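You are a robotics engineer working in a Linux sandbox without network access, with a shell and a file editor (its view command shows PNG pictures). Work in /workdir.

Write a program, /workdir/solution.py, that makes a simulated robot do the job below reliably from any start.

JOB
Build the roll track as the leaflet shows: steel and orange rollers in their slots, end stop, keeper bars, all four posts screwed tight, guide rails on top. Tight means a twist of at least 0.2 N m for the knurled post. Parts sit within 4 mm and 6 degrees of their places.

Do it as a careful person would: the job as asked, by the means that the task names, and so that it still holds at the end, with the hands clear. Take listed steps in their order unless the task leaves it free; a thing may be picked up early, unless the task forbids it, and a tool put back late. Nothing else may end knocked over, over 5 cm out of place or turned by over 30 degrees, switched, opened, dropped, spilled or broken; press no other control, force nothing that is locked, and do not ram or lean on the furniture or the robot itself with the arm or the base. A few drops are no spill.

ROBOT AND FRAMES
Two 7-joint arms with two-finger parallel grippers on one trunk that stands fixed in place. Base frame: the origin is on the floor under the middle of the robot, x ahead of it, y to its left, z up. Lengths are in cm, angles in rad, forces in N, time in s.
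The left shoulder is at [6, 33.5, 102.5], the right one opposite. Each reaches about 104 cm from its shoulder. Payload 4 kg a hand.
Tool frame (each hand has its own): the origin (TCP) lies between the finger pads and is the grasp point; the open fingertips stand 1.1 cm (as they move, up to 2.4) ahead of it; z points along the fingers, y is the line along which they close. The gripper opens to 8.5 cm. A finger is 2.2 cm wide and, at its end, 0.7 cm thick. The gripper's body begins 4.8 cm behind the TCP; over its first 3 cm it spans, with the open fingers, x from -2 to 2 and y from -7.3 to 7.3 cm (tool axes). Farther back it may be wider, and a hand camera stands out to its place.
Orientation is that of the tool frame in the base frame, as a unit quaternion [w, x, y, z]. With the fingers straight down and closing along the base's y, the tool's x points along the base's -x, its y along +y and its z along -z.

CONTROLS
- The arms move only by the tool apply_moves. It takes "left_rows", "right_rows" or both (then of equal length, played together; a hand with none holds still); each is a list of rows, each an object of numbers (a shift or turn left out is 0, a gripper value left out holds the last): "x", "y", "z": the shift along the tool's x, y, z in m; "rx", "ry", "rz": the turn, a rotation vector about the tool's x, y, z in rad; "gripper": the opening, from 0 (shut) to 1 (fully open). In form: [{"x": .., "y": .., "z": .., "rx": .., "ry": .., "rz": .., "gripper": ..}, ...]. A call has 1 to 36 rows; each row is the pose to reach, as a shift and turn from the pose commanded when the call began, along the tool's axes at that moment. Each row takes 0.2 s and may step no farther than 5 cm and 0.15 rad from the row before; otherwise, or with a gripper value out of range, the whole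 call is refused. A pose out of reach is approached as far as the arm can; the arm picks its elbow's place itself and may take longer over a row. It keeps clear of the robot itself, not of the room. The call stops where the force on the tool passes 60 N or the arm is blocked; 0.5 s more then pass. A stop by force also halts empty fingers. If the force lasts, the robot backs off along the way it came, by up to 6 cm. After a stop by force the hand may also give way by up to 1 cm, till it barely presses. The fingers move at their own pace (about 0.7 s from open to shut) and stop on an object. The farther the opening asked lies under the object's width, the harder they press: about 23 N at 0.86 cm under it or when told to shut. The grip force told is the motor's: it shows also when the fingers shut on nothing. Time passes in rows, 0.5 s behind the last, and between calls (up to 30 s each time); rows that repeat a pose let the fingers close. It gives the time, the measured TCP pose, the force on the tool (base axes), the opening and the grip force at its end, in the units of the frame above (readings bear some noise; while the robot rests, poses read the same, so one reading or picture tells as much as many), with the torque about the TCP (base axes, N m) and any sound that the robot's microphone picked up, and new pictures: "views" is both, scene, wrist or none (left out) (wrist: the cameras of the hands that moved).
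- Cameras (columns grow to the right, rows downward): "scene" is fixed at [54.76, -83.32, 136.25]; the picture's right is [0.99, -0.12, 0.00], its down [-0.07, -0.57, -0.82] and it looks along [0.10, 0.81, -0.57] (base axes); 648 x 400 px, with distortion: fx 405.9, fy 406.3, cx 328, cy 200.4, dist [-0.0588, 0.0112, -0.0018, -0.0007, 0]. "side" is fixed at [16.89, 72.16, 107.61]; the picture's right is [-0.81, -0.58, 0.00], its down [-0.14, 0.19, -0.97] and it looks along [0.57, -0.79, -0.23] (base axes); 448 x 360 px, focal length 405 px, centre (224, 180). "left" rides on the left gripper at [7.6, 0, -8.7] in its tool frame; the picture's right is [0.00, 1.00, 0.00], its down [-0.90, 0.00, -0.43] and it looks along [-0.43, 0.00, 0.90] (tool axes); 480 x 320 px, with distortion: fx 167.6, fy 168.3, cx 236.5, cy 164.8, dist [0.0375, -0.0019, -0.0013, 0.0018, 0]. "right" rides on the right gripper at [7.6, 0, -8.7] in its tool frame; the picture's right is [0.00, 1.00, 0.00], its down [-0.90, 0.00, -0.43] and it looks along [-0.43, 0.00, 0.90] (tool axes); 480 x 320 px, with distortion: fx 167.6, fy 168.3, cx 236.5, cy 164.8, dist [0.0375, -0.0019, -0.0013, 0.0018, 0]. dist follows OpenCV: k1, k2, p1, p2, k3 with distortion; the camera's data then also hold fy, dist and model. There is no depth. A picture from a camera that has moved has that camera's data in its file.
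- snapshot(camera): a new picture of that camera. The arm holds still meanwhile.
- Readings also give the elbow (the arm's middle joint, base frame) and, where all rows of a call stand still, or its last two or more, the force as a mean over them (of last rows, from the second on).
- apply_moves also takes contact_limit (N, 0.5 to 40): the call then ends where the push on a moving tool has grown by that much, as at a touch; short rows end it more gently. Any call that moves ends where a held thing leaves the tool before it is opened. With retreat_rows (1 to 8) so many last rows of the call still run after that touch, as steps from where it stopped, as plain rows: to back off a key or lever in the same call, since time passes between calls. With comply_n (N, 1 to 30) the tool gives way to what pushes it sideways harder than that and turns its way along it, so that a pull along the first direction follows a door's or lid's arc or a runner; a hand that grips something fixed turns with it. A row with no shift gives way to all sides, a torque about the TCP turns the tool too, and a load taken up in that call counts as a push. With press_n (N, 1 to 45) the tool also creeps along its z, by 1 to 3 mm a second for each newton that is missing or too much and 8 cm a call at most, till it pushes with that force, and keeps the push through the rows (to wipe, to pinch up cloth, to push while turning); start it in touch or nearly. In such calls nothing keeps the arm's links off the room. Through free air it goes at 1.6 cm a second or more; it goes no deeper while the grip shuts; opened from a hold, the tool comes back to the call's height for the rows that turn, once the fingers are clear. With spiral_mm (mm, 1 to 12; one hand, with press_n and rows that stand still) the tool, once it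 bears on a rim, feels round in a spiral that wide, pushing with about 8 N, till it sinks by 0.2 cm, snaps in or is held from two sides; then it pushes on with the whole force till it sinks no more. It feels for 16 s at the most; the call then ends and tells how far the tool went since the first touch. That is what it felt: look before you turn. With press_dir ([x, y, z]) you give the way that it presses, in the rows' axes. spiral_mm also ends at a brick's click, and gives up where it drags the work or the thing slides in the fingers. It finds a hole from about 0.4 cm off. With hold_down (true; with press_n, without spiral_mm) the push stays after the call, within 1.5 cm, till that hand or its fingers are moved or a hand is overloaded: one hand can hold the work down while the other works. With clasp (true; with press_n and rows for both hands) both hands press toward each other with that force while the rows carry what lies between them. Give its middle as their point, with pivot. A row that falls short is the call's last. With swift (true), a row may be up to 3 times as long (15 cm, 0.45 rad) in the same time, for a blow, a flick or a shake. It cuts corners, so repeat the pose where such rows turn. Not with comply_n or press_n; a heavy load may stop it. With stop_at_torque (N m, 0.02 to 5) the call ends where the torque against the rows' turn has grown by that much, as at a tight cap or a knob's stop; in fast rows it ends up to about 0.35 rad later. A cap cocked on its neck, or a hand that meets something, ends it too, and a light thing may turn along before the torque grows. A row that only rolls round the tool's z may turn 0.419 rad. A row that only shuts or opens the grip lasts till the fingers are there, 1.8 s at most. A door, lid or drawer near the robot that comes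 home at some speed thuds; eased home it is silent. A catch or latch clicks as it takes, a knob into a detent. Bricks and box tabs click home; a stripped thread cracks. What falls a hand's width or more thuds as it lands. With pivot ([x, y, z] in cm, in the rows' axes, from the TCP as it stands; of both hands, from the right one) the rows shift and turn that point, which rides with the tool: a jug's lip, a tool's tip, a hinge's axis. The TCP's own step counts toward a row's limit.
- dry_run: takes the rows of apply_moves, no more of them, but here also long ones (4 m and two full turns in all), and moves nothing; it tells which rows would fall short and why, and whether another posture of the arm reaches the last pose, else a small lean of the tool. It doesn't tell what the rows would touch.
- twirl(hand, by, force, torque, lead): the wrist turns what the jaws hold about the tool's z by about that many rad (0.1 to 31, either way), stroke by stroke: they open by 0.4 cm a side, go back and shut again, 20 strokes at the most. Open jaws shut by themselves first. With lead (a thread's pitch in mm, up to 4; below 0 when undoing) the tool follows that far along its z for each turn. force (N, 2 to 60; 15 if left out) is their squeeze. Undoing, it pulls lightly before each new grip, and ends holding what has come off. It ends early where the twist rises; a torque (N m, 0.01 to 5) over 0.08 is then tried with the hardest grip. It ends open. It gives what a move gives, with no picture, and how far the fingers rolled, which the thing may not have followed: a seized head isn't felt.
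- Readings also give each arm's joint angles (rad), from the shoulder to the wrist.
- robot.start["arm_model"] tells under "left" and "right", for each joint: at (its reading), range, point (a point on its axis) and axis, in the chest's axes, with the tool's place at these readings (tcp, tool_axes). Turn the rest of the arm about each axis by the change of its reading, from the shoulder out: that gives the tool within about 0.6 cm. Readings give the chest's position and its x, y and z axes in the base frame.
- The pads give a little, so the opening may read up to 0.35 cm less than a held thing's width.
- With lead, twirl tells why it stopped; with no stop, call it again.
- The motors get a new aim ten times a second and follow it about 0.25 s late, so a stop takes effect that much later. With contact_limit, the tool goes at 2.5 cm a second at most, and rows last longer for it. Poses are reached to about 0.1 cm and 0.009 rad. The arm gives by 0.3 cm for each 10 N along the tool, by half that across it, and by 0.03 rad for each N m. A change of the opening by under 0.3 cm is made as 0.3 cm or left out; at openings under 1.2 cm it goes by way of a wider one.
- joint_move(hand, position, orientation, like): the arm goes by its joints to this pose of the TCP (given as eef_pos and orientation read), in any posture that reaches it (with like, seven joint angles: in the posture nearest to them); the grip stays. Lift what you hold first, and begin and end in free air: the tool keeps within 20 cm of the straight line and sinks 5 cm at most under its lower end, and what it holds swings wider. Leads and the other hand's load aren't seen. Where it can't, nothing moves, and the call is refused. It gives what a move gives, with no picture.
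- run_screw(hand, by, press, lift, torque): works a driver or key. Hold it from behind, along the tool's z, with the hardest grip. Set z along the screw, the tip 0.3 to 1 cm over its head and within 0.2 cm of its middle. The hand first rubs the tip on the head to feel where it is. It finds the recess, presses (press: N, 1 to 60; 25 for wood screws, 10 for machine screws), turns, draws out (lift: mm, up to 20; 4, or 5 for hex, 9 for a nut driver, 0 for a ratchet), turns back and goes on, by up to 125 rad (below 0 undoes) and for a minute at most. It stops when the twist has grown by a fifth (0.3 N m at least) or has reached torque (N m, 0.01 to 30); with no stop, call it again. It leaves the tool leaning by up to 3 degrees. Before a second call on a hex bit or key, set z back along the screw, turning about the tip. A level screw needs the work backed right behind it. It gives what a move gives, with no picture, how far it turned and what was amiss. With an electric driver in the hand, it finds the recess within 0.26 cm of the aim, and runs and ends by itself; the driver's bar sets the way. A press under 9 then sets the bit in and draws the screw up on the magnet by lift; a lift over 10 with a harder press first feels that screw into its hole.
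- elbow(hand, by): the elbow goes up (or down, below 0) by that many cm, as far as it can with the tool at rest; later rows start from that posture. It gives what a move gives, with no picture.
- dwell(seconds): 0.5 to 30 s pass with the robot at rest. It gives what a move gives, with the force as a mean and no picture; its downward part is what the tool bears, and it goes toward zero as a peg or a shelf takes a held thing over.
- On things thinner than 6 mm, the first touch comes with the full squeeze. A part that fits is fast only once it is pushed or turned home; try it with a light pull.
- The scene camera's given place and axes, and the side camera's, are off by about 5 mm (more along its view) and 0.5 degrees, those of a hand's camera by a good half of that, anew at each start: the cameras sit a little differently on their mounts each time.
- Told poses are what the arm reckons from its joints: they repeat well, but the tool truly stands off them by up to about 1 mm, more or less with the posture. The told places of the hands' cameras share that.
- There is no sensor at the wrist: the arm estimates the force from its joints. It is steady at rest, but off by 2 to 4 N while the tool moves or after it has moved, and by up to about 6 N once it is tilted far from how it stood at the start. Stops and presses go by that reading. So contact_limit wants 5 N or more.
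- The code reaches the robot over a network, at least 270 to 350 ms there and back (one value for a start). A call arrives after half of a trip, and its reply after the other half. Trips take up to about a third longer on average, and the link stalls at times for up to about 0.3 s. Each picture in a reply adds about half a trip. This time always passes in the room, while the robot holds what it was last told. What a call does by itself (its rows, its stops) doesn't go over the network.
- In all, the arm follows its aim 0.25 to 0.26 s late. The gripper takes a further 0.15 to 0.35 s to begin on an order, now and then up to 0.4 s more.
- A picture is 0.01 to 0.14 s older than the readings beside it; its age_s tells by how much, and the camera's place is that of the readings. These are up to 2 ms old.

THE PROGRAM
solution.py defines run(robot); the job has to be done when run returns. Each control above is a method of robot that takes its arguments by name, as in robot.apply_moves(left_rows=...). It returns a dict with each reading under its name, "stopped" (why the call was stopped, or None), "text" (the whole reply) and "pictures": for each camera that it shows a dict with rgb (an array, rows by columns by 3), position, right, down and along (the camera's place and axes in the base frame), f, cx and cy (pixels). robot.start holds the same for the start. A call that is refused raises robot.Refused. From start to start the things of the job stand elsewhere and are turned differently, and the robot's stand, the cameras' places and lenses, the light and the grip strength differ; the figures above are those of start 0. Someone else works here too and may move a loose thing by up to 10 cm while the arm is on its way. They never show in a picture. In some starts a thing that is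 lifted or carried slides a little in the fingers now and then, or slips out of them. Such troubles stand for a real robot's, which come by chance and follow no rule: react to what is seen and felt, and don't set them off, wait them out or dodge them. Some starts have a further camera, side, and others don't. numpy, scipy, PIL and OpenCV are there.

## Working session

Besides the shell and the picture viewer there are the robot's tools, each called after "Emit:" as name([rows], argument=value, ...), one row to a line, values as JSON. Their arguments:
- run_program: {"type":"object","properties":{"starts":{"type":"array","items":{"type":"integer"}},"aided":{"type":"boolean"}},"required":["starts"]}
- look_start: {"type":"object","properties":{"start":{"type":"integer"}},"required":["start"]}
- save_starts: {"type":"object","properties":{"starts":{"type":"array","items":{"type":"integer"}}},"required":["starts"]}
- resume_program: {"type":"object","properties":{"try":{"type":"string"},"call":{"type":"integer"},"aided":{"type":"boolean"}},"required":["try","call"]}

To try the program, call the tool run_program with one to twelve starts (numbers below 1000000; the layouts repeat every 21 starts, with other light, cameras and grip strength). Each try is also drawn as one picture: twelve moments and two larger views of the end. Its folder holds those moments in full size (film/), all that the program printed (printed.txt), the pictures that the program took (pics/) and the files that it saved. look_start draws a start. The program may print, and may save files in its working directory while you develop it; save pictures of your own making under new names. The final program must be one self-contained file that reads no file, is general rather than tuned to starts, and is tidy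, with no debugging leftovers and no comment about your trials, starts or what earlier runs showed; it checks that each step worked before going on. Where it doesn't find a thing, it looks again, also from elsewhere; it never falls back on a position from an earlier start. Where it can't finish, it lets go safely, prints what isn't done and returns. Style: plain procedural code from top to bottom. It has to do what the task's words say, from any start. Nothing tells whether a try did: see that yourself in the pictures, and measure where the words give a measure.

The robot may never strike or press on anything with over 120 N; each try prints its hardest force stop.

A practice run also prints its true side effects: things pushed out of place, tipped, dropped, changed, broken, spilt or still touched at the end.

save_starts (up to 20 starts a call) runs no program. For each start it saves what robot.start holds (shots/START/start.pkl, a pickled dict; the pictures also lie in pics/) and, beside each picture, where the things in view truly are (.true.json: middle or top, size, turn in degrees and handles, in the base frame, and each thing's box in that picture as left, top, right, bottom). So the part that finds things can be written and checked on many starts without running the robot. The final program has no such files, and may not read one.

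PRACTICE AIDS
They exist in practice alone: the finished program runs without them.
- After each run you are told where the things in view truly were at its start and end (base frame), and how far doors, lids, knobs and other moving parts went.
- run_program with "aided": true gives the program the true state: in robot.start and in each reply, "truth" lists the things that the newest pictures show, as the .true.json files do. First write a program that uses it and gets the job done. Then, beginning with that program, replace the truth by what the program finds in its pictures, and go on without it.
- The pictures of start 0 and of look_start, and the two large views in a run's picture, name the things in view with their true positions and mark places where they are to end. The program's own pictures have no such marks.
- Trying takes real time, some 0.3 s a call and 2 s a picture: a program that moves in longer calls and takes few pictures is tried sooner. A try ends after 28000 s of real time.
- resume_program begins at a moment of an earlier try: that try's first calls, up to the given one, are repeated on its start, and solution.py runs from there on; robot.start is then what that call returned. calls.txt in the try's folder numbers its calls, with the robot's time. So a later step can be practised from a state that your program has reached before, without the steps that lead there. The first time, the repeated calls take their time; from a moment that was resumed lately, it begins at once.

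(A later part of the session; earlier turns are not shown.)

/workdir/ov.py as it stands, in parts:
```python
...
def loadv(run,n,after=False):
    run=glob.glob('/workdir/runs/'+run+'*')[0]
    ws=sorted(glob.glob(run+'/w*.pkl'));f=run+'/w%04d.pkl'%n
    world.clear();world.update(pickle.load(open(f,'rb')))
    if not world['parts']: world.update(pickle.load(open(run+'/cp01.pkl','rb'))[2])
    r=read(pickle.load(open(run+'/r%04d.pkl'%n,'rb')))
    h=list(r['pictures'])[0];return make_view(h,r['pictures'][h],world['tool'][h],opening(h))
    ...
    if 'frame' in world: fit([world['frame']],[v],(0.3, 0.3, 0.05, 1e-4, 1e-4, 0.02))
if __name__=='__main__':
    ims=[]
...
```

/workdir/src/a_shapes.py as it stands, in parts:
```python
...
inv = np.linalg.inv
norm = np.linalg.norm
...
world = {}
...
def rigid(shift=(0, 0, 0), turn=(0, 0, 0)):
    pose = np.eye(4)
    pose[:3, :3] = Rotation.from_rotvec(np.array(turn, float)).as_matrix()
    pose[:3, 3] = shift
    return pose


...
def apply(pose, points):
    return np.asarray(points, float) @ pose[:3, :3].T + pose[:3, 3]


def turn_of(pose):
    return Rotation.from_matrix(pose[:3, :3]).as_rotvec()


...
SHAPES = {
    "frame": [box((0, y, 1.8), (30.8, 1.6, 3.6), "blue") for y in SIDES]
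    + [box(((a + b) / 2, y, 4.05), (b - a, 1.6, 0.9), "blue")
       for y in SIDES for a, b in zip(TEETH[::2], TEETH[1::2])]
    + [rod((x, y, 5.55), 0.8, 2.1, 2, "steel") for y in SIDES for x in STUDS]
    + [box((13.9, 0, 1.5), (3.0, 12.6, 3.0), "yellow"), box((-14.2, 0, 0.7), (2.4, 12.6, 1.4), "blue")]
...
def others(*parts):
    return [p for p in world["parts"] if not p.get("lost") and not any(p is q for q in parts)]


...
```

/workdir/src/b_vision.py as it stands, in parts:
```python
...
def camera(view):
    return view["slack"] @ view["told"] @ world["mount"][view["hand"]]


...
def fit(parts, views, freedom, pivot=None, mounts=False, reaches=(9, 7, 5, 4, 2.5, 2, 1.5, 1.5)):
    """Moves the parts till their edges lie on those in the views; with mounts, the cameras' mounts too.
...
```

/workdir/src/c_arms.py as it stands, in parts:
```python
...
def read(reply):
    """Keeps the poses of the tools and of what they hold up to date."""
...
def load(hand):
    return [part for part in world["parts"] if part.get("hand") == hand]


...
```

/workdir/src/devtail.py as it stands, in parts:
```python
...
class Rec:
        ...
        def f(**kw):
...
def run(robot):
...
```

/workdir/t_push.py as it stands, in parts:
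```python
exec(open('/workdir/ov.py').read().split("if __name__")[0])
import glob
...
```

View /workdir/pics/a.png

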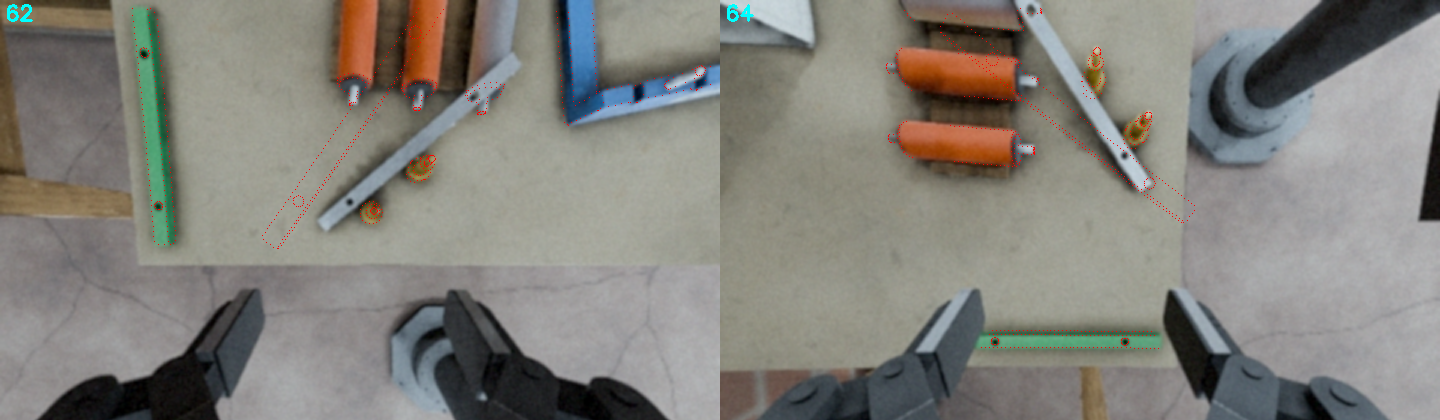

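```bash
cd /workdir && for s in 30 33 31 58 40 61; do echo "== $s"; grep -E "^loose|^grip" runs/014_start$s/log.txt | paste - - | sed -E 's/loose //; s/grip [a-z ]+/| /; s/ +/ /g; s/\[ /[/g' | cut -c1-120; done
```

```text
== 30
guide rail 0.82 0.93 [-0.06 -0.1 0.12] [-0.01 -0.42 0.02]	| 0.75 0.93 [-0.11 -0.1 0.01]
keeper bar 0.74 0.92 [-0.11 -0.11 -0.21] [0.01 0.06 -0.1 ]	| 0.69 0.92 [-0.1 -0.11 -0.01]
guide rail 0.81 0.93 [-0.2 -0.05 0.16] [0.03 0.51 -0.11]	| 0.79 0.93 [-0.2 -0.05 0.01]
== 33
guide rail 0.86 0.94 [0.08 0.09 0.11] [0.01 -0.35 -0.01]	| 0.82 0.94 [0.06 0.09 0.01]
keeper bar 0.83 0.81 [0.01 0.1 -0.13] [-0.02 0.4 0.11]	| 0.78 0.82 [0.03 0.09 -0.03]
guide rail 0.9 0.94 [0.08 0.05 0.45] [-0.07 -0.43 0.23]	| 0.61 0.94 [0.05 0.04 0.03]
keeper bar 0.7 0.84 [0.22 0.1 0. ] [-0.02 -0.05 0.16]	| 0.69 0.84 [0.21 0.1 -0. ]
steel roller 0.6 0.76 [0.05 -0.02 -0.05] [-0.04 -0.04 0.1 ]	| 0.59 0.76 [0.04 -0.01 -0.02]
steel roller 0.67 0.84 [0.04 -0.04 -0.15] [-0.03 -0.29 0.18]	| 0.62 0.84 [0.03 -0.04 -0.03]
steel roller 0.7 0.73 [0.01 0. -0.14] [0.02 -0.03 -0.17]	| 0.62 0.72 [-0. 0. -0.03]
steel roller 0.72 0.86 [0.04 0.02 -0.14] [0.02 0.06 -0.02]	| 0.64 0.86 [0.03 0.02 -0.03]
steel roller 0.62 0.74 [0.03 0.02 -0.09] [0.02 -0.25 -0.04]	| 0.59 0.75 [0.02 0.02 -0.02]
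steel roller 0.65 0.85 [0.04 0.03 -0.12] [0.05 -0.24 0.02]	| 0.61 0.83 [0.03 0.03 -0.02]
== 31
guide rail 0.78 0.94 [0.17 0. 0.16] [-0.01 -0.35 -0.01]	| 0.74 0.94 [0.15 0.01 0.01]
keeper bar 0.77 0.84 [0.11 0.02 -0.25] [0.04 -0.86 -0.23]	| 0.72 0.83 [0.09 0.01 -0.02]
guide rail 0.85 0.94 [0.18 -0.19 0.22] [-0.02 -0.82 0.13]	| 0.71 0.94 [0.14 -0.2 0.02]
keeper bar 0.57 0.85 [0.2 -0.18 0.11] [0.12 -0.87 -0.33]	| 0.52 0.84 [0.17 -0.18 0.01]
steel roller 0.66 0.68 [0.05 -0.04 -0.27] [0.01 -1.25 0.24]	| 0.56 0.62 [0.04 -0.01 -0.02]
steel roller 0.68 0.8 [0.05 -0.02 -0.19] [-0.02 -0.69 0.12]	| 0.61 0.79 [0.04 -0.01 -0.03]
steel roller 0.57 0.76 [0.04 0.03 -0.36] [0.06 -0.55 -0.18]	| 0.46 0.72 [0.01 0.01 -0.03]
steel roller 0.63 0.86 [0.04 0.05 -0.39] [0.03 -0.96 -0.05]	| 0.46 0.85 [0. 0.02 -0.02]
steel roller 0.52 0.7 [0.01 0.02 -0.05] [0.04 2.99 -0.05]	| 0.38 0.71 [-0.03 0.02 -0.01]
steel roller 0.66 0.78 [0.02 0.02 -0.1 ] [0.07 3.2 -0.17]	| 0.42 0.8 [0.01 0.02 -0.02]
== 58
guide rail 0.87 0.93 [0.02 0.03 0.48] [-0.04 0.7 0.14]	| 0.67 0.93 [0.02 0.03 0.02]
keeper bar 0.79 0.88 [0.01 0.03 0.09] [0.02 1.04 -0.08]	| 0.79 0.89 [0.04 0.03 -0. ]
guide rail 0.86 0.93 [0.11 -0.12 0.03] [-0.03 -0.82 0.22]	| 0.83 0.93 [0.08 -0.12 0.01]
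keeper bar 0.62 0.91 [0.14 -0.12 -0.04] [-0. -1.27 0.06]	| 0.6 0.91 [0.1 -0.11 0. ]
steel roller 0.66 0.75 [0.05 -0.02 -0.19] [-0.07 -0.64 0.2 ]	| 0.59 0.75 [0.04 -0. -0.02]
steel roller 0.69 0.83 [0.08 -0.03 -0.23] [-0.01 -0.39 0.02]	| 0.58 0.82 [0.06 -0.01 -0.02]
steel roller 0.68 0.7 [0.03 0.04 -0.3 ] [0.01 -0.66 -0.03]	| 0.5 0.72 [0.02 0.03 -0.03]
steel roller 0.68 0.89 [0.06 -0.01 -0.24] [0. -0.83 0.01]	| 0.58 0.87 [0.04 0. -0.03]
steel roller 0.63 0.73 [0.02 0.01 -0.19] [0.01 -0.35 -0.04]	| 0.56 0.71 [0. 0.02 -0.02]
steel roller 0.73 0.85 [0.04 -0.02 -0.22] [0.02 -0.51 0. ]	| 0.63 0.85 [0.03 -0.01 -0.03]
== 40
guide rail 0.86 0.94 [0.16 -0. -0.03] [0.01 -1.22 -0.14]	| 0.84 0.93 [0.12 -0.01 0.01]
keeper bar 0.86 0.68 [0.23 -0.01 -0.09] [-0.01 0.08 0.02]	| 0.84 0.66 [0.14 -0.01 -0.01]
guide rail 0.87 0.93 [0.07 -0.17 0.34] [0.04 1.49 -0.17]	| 0.81 0.93 [0.08 -0.19 0.02]
keeper bar 0.61 0.87 [0.06 -0.19 -0.03] [0.01 -0.26 -0.04]	| 0.61 0.86 [0.04 -0.19 -0.01]
steel roller 0.6 0.75 [0.03 -0.09 -0.47] [-0.05 -1.85 0.35]	| 0.55 0.61 [0.02 -0.02 -0.01]
steel roller 0.69 0.84 [0.05 -0.04 -0.3 ] [-0.03 -1.05 0.1 ]	| 0.55 0.84 [0.04 -0.02 -0.03]
steel roller 0.68 0.77 [0.07 0.03 -0.21] [0.06 -0.47 -0.19]	| 0.58 0.76 [0.05 0.01 -0.02]
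steel roller 0.7 0.81 [0.06 0.04 -0.25] [0.08 -0.64 -0.21]	| 0.58 0.83 [0.04 0.01 -0.02]
steel roller 0.53 0.71 [0.01 -0.02 -0.22] [-0. -1.02 -0.18]	| 0.46 0.7 [-0. -0.02 -0.01]
steel roller 0.69 0.81 [-0.03 0.02 -0.21] [-0.01 -0.97 -0.18]	| 0.59 0.82 [-0.03 -0. -0.02]
== 61
guide rail 0.87 0.92 [-0.11 -0.04 0.11] [0.02 -0.27 -0.11]	| 0.84 0.92 [-0.12 -0.04 0.01]
keeper bar 0.9 0.93 [0.11 -0.04 -0.19] [-0.02 -1.44 0.07]	| 0.88 0.93 [-0.09 -0.03 -0.01]
guide rail 0.83 0.93 [-0.27 0.09 0.3 ] [-0.01 0.56 -0.05]	| 0.75 0.93 [-0.27 0.09 0.02]
keeper bar 0.53 0.92 [-0.25 0.08 -0.04] [-0. -0.93 -0.01]	| 0.49 0.91 [-0.31 0.08 -0.01]
steel roller 0.51 0.78 [-0.04 0. -0.12] [-0.01 -0.36 0.05]	| 0.49 0.77 [-0.04 0.01 -0.01]
steel roller 0.65 0.86 [-0.02 0.01 -0.21] [0.05 -0.21 -0.08]	| 0.56 0.84 [-0.04 -0. -0.02]
steel roller 0.69 0.83 [0.04 0.01 -0.26] [-0.01 -0.72 0.02]	| 0.58 0.83 [0.03 0.02 -0.03]
steel roller 0.73 0.9 [0.01 0.04 -0.23] [-0. -0.79 0.1 ]	| 0.62 0.89 [0. 0.05 -0.03]
steel roller 0.62 0.79 [0.01 0.01 -0.22] [0.1 -0.53 -0.05]	| 0.55 0.79 [0. 0.02 -0.02]
steel roller 0.66 0.86 [0.03 -0.01 -0.27] [-0.01 -0.95 -0.02]	| 0.55 0.86 [0.02 0. -0.02]
```

```bash
cd /workdir && cat > t_slide.py <<'EOF'
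import sys,re,time
exec(open('/workdir/ov.py').read().split("if __name__")[0])
def note(*a): pass
from multiprocessing import Pool
def loose(part,view,tool,before):
    pads=rigid((0,0,1.8));tr=[]
    for pitch in(0,-.1,.1):
        part['pose']=tool@pads@rigid(turn=(0,pitch,0))@inv(pads)@before
        tr.append((fit([part],[view],(0.5,0.1,0.5,0.01,0.1,0.01),tool@pads),part['pose']))
    s,p=max(tr,key=lambda t:t[0]);return s,inv(tool)@p
def do(run):
    out=[]
    L=open(run+'/log.txt').read().split('\n');last=None;ref={}
    for i,l in enumerate(L[:-2]):
        if "'views'" in l:
            n=int(l.split()[0][1:])
            if L[i+1].startswith('loose'):
                v=loadv(os.path.basename(run),n);p=[q for q in world['parts'] if q.get('hand')][0];tool=world['tool'][p['hand']];tk=p['taken']
                s,g=loose(p,v,tool,tk);k=world['parts'].index(p) if 0 else [j for j,q in enumerate(world['parts']) if q is p][0]
                if last:
                    v0=loadv(os.path.basename(run),last);p0=world['parts'][k];s0,g0=loose(p0,v0,world['tool'][v0['hand']],tk);last=None
                pads=rigid((0,0,1.8));d=inv(pads)@g@inv(g0)@pads
                out.append((os.path.basename(run),n,p['kind'],round(s0,2),round(s,2),d[:3,3].round(2),np.degrees(turn_of(d))[1].round(1)))
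            else: last=n
    return out
import os
with Pool(4) as P:
    R=sum(P.map(do,sorted(glob.glob('/workdir/runs/'+sys.argv[1]+'*'))),[])
for k in SHAPES:
    a=np.array([np.r_[r[5],r[6]] for r in R if r[2]==k])
    if len(a): print(k,len(a),'med',np.median(a,0).round(2),'mad',(1.5*np.median(abs(a-np.median(a,0)),0)).round(2))
for r in R:
    if norm(r[5])>.25 or abs(r[6])>1.5: print(*r)
EOF
python3 t_slide.py 014
```

```text
steel roller 60 med [0.02 0.   0.02 0.  ] mad [0.04 0.03 0.05 0.45]
keeper bar 22 med [ 0.04  0.06  0.21 -0.1 ] mad [0.17 0.11 0.19 1.2 ]
guide rail 25 med [ 0.07  0.06  0.36 -0.1 ] mad [0.14 0.12 0.21 0.6 ]
014_start21 24 guide rail 0.87 0.83 [-0.05  0.06  0.36] -0.3
014_start21 49 guide rail 0.78 0.82 [0.24 0.22 0.7 ] -0.7
014_start21 61 keeper bar 0.86 0.63 [-0.11  0.21  0.5 ] 0.4
014_start30 24 guide rail 0.75 0.82 [-0.07 -0.11  0.42] -1.6
014_start30 36 keeper bar 0.84 0.74 [-0.13 -0.13  0.4 ] 1.4
014_start30 49 guide rail 0.87 0.81 [-0.2  -0.06  0.4 ] 0.5
014_start31 24 guide rail 0.86 0.77 [ 0.15 -0.02  0.54] 0.3
014_start31 36 keeper bar 0.88 0.77 [ 0.09 -0.01  0.3 ] 0.6
014_start31 49 guide rail 0.84 0.85 [ 0.16 -0.19  0.5 ] -0.1
014_start31 61 keeper bar 0.88 0.56 [ 0.21 -0.18  0.41] -1.0
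014_start31 92 steel roller 0.66 0.66 [ 0.02 -0.03 -0.11] -1.8
014_start31 134 steel roller 0.63 0.51 [-0.    0.02  0.11] 2.9
014_start31 136 steel roller 0.63 0.66 [0.01 0.03 0.08] 3.3
014_start33 24 guide rail 0.9 0.85 [0.07 0.08 0.51] 0.4
014_start33 48 keeper bar 0.87 0.83 [0.03 0.1  0.25] 0.8
014_start33 61 guide rail 0.89 0.88 [0.09 0.05 0.55] -0.9
014_start33 73 keeper bar 0.9 0.69 [0.24 0.1  0.14] -0.8
014_start33 104 steel roller 0.36 0.6 [ 0.18 -0.12 -0.56] 4.3
014_start33 106 steel roller 0.36 0.68 [ 0.17 -0.15 -0.65] 4.2
014_start34 24 guide rail 0.86 0.85 [-0.03  0.06  0.39] -0.1
014_start34 49 guide rail 0.87 0.87 [0.14 0.17 0.19] -0.8
014_start34 61 keeper bar 0.9 0.63 [ 0.22  0.17 -0.01] -2.8
014_start34 92 steel roller 0.37 0.62 [ 0.12 -0.11 -0.69] 6.1
014_start34 94 steel roller 0.37 0.68 [ 0.1  -0.09 -0.72] 6.1
014_start37 24 guide rail 0.87 0.8 [0.17 0.09 0.17] -1.2
014_start37 36 keeper bar 0.88 0.8 [0.04 0.12 0.23] 0.8
014_start37 49 guide rail 0.9 0.86 [-0.02  0.06  0.49] 0.8
014_start37 61 keeper bar 0.87 0.66 [0.31 0.06 0.33] -1.7
014_start37 91 steel roller 0.39 0.63 [ 0.09 -0.02 -0.41] 4.9
014_start37 93 steel roller 0.39 0.65 [ 0.1  -0.04 -0.49] 4.9
014_start40 24 guide rail 0.9 0.86 [ 0.13 -0.03  0.33] -0.1
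014_start40 49 guide rail 0.9 0.87 [ 0.08 -0.17  0.48] 1.4
014_start40 61 keeper bar 0.86 0.61 [ 0.17 -0.19  0.05] -1.6
014_start40 92 steel roller 0.56 0.59 [ 0.02 -0.08 -0.34] -0.8
014_start41 53 guide rail 0.91 0.83 [-0.1   0.13  0.2 ] -0.1
014_start51 36 keeper bar 0.89 0.8 [ 0.06 -0.07  0.22] 1.6
014_start51 49 guide rail 0.9 0.86 [ 0.15 -0.17  0.33] -0.3
014_start51 61 keeper bar 0.89 0.76 [ 0.14 -0.19  0.28] -0.6
014_start54 24 guide rail 0.89 0.88 [-0.11  0.07  0.26] 0.2
014_start54 49 guide rail 0.9 0.87 [-0.11  0.28  0.19] -0.3
014_start54 92 steel roller 0.34 0.57 [ 0.05 -0.04 -0.45] 6.8
014_start54 94 steel roller 0.34 0.7 [ 0.07 -0.05 -0.58] 6.2
014_start58 33 guide rail 0.88 0.86 [0.05 0.03 0.62] -0.2
014_start58 58 guide rail 0.87 0.86 [ 0.07 -0.11  0.3 ] 0.5
014_start58 70 keeper bar 0.89 0.62 [ 0.13 -0.11  0.27] -0.6
014_start61 24 guide rail 0.82 0.87 [-0.11 -0.04  0.29] 0.3
014_start61 49 guide rail 0.84 0.83 [-0.26  0.09  0.5 ] -0.2
014_start61 61 keeper bar 0.84 0.53 [-0.09  0.08  0.05] -3.5
```

```bash
cd /workdir && python3 - <<'EOF'
import pickle,cv2,numpy as np
ims=[]
for run,a,b in(('014_start31',46,49),('014_start54',46,49),('014_start31',131,136)):
    for n in(a,b):
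        r=pickle.load(open(f'runs/{run}/r{n:04d}.pkl','rb'));h=list(r['pictures'])[0];im=r['pictures'][h]['rgb'][0:260,196:276,::-1]
        im=cv2.resize(im,None,fx=3,fy=3,interpolation=cv2.INTER_CUBIC);im[::6,120]=(0,0,255);cv2.putText(im,f'{run[-2:]}:{n}',(5,20),0,.7,(255,255,0),2);ims.append(im)
cv2.imwrite('pics/a.png',np.hstack(ims))
EOF
grep -E "^ #(4[2-9]) |^track guide|^grip" runs/014_start31/log.txt | sed -n 1,22p | cut -c1-120
```

```text
track guide rail 0.96 [ 0.02 -0.06  0.  ] -0.01
track guide rail 0.6 [0.14 0.05 0.  ] -0.1
grip guide rail 0.74 0.94 [0.15 0.01 0.01]
grip keeper bar 0.72 0.83 [ 0.09  0.01 -0.02]
 #42 117s apply_moves {'views': 'wrist'} l n1 [55.27, 15.04, 85.29] F[0.5, -0.8, 0.9] w3.25 J-0.4,1.2 
track guide rail 0.97 [-0.04  0.05  0.  ] -0.03
 #43 118s apply_moves  l n2 [55.34, 15.08, 85.41] F[0.1, -0.9, 0.6] w3.25 J-0.4,1.3 
 #44 123s apply_moves {'contact_limit': 8} l n18 [55.28, 15.14, 76.77] F[0.3, 0.4, 1.1] w3.25 J-0.3,1.2 
 #45 124s apply_moves  l n1 [55.3, 15.14, 76.81] F[0.2, 0.6, 1.9] w1.61 J-0.3,1.3 
 #46 125s apply_moves {'views': 'wrist'} l n1 [55.29, 15.16, 76.82] F[0.3, 0.7, 0.6] w1.61 J-0.3,1.3 
track guide rail 0.93 [-0.06 -0.    0.  ] -0.38
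 #47 128s apply_moves  l n6 [55.29, 15.16, 85.42] F[1.0, 1.1, 0.0] w1.61 J-0.4,1.3 
 #48 133s apply_moves  l n19 [65.38, 61.03, 85.18] F[1.0, -2.1, -0.4] w1.61 J0.1,0.6 
 #49 134s apply_moves {'views': 'wrist'} l n1 [65.38, 61.02, 85.16] F[1.0, -2.1, -0.5] w1.61 J0.1,0.6 
grip guide rail 0.71 0.94 [ 0.14 -0.2   0.02]
grip keeper bar 0.52 0.84 [ 0.17 -0.18  0.01]
grip steel roller 0.56 0.62 [ 0.04 -0.01 -0.02]
grip steel roller 0.61 0.79 [ 0.04 -0.01 -0.03]
grip steel roller 0.46 0.72 [ 0.01  0.01 -0.03]
grip steel roller 0.46 0.85 [ 0.    0.02 -0.02]
grip steel roller 0.38 0.71 [-0.03  0.02 -0.01]
grip steel roller 0.42 0.8 [ 0.01  0.02 -0.02]
```

View /workdir/pics/a.png

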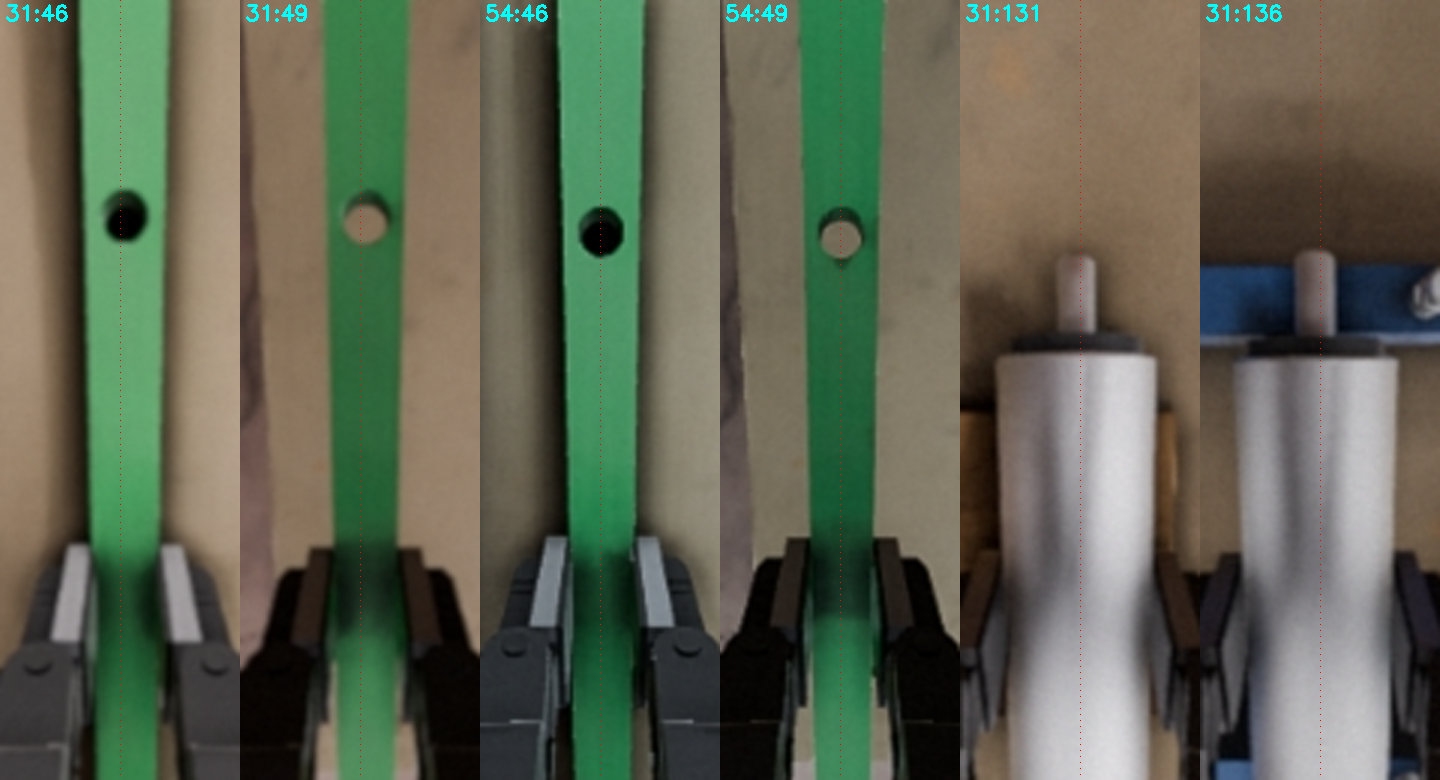

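```bash
cd /workdir && python3 - <<'EOF'
exec(open('/workdir/ov.py').read().split("if __name__")[0])
for run in('014_start31','014_start54'):
  for n in(17,21,24,42,46,49,58,61):
    try: v=loadv(run,n)
    except Exception as e: continue
    h=v['hand'];r=world['reply'];T=inv(world['tool'][h])@v['told'];p=r['pictures'][h]
    print(run,n,h,T[:3,3].round(3),np.degrees(turn_of(T)).round(2),p['position'],p['right'],p['age_s'])
EOF
```

```text
014_start31 17 right [ 7.539  0.067 -8.721] [-19.97 -19.93  88.41] [ 54.68 -13.33  95.15] [ 0.9994 -0.0359  0.0003] 0.028
014_start31 21 right [ 7.58   0.073 -8.695] [-20.07 -19.97  88.39] [ 54.76 -13.31  86.73] [ 0.9994 -0.0355 -0.0005] 0.042
014_start31 24 right [ 7.735  0.083 -8.695] [-20.01 -19.92  88.53] [ 71.53 -59.99  95.2 ] [ 0.0036 -1.     -0.0004] 0.041
014_start31 42 left [ 7.445  0.011 -8.709] [-19.92 -19.94  88.49] [55.01  9.21 95.15] [-0.9988  0.0474  0.0016] 0.047
014_start31 46 left [ 7.464  0.03  -8.685] [-19.87 -20.05  88.44] [54.98  9.31 86.66] [-0.9984  0.0554  0.002 ] 0.035
014_start31 49 left [ 7.627 -0.198 -8.668] [-19.95 -19.89  88.43] [71.37 61.26 95.03] [-0.0032 -1.      0.0065] 0.032
014_start31 58 left [ 7.415  0.043 -8.727] [-19.87 -19.95  88.46] [61.   11.86 86.6 ] [-0.9945  0.1049  0.0014] 0.026
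014_start31 61 left [ 7.628 -0.185 -8.656] [-20.04 -19.95  88.4 ] [71.67 55.38 95.14] [ 0.0093 -0.9999  0.0058] 0.044
014_start54 17 right [ 7.665 -0.094 -8.715] [-19.96 -20.07  88.34] [53.76 -7.54 95.32] [0.9997 0.0231 0.0008] 0.107
014_start54 21 right [ 7.662 -0.103 -8.684] [-20.03 -19.99  88.3 ] [53.59 -7.4  86.68] [0.9995 0.0325 0.0003] 0.114
014_start54 24 right [ 7.543 -0.033 -8.704] [-20.05 -20.02  88.3 ] [ 71.45 -60.85  95.24] [ 0.0053 -1.      0.0006] 0.118
014_start54 42 left [ 7.803 -0.08  -8.66 ] [-19.97 -19.89  88.37] [56.51  8.66 95.37] [-1.     -0.0017  0.001 ] 0.103
014_start54 46 left [ 7.792 -0.083 -8.662] [-19.94 -20.03  88.33] [56.5   8.64 86.69] [-1.      0.0066  0.0012] 0.103
014_start54 49 left [ 7.671  0.18  -8.681] [-19.99 -19.95  88.37] [71.58 60.72 95.2 ] [ 0.0002 -1.      0.0005] 0.1
014_start54 58 left [ 7.777 -0.079 -8.654] [-19.94 -19.9   88.35] [60.93  7.96 86.68] [-0.9956  0.0945  0.0018] 0.098
014_start54 61 left [ 7.695  0.154 -8.651] [-20.04 -20.01  88.31] [71.65 50.8  95.17] [ 0.0031 -1.      0.0004] 0.105
```

```bash
cd /workdir && cat > t_cam.py <<'EOF'
import sys,os
exec(open('/workdir/ov.py').read().split("if __name__")[0])
def note(*a): pass
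from multiprocessing import Pool
def do(run):
    out=[os.path.basename(run)]
    for mode in(0,1):
        ns=[int(f[-8:-4]) for f in sorted(glob.glob(run+'/r0*.pkl'))][:8]
        views=[]
        for n in ns:
            v=loadv(os.path.basename(run),n)
            if mode: v['told'][:3,3]=apply(world['tool'][v['hand']],(7.6,0,-8.7))
            views.append(v)
        world.update(pickle.load(open(run+'/cp01.pkl','rb'))[2])
        for _ in range(3): a=fit(others(), views, (1, 1, 0.005, 1e-4, 1e-4, 0.1), mounts=True, reaches=(4, 4, 2.5, 2.5, 2, 1.5, 1.5))
        sl=np.array([camera(v)[:3,3]-(v['told']@world['mount'][v['hand']])[:3,3] for v in views])
        out+=[round(a,3),sl.std(0).round(3),world['mount']['left'][:3,3].round(2),world['mount']['right'][:3,3].round(2),world['frame']['pose'][:2,3].round(2),'\n     ']
    return out[:-1]
with Pool(4) as P:
    for o in P.map(do,sorted(glob.glob('/workdir/runs/014*'))[:8]): print(*o)
EOF
python3 t_cam.py
```

```text
014_start21 0.634 [0.04  0.092 0.023] [0.07 0.17 0.59] [-0.13 -0.06 -1.03] [75.72  1.22] 
      0.634 [0.015 0.036 0.016] [0.1  0.11 0.59] [-0.17 -0.13 -0.95] [75.71  1.31]
014_start30 0.639 [0.049 0.099 0.017] [0.03 0.11 0.24] [ 0.09 -0.04 -0.68] [77.79  0.12] 
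      0.639 [0.025 0.052 0.012] [0.06 0.04 0.22] [ 0.07 -0.07 -0.7 ] [77.84  0.08]
014_start31 0.613 [0.031 0.064 0.027] [ 0.02 -0.07 -0.03] [ 0.24 -0.12 -0.14] [76.79 -0.02] 
      0.612 [0.022 0.049 0.02 ] [ 0.   -0.07  0.  ] [ 0.28 -0.11 -0.12] [76.75 -0.12]
014_start33 0.703 [0.039 0.057 0.024] [ 0.16 -0.13 -0.  ] [-0.03 -0.03  0.15] [79.06 -0.93] 
      0.703 [0.016 0.032 0.024] [ 0.13 -0.16  0.02] [-0.04 -0.03  0.15] [79.   -0.89]
014_start34 0.707 [0.015 0.032 0.014] [ 0.07 -0.26 -0.6 ] [0.26 0.1  0.36] [75.84  0.6 ] 
      0.707 [0.022 0.047 0.018] [ 0.04 -0.28 -0.56] [0.25 0.04 0.34] [75.79  0.66]
014_start37 0.683 [0.031 0.063 0.015] [0.22 0.05 0.02] [-0.01 -0.2   0.32] [78.03  2.3 ] 
      0.683 [0.02  0.038 0.024] [0.18 0.05 0.06] [ 0.02 -0.2   0.32] [77.95  2.32]
014_start40 0.691 [0.028 0.05  0.027] [-0.16  0.27  0.15] [ 0.45  0.01 -0.38] [72.56 -0.63] 
      0.691 [0.014 0.042 0.018] [-0.18  0.26  0.16] [ 0.5   0.01 -0.37] [72.53 -0.73]
014_start41 0.737 [0.02  0.016 0.023] [-0.27  0.24 -0.37] [-0.18 -0.19 -0.09] [75.22  0.77] 
      0.737 [0.027 0.05  0.015] [-0.3   0.22 -0.34] [-0.18 -0.21 -0.12] [75.17  0.82]
```

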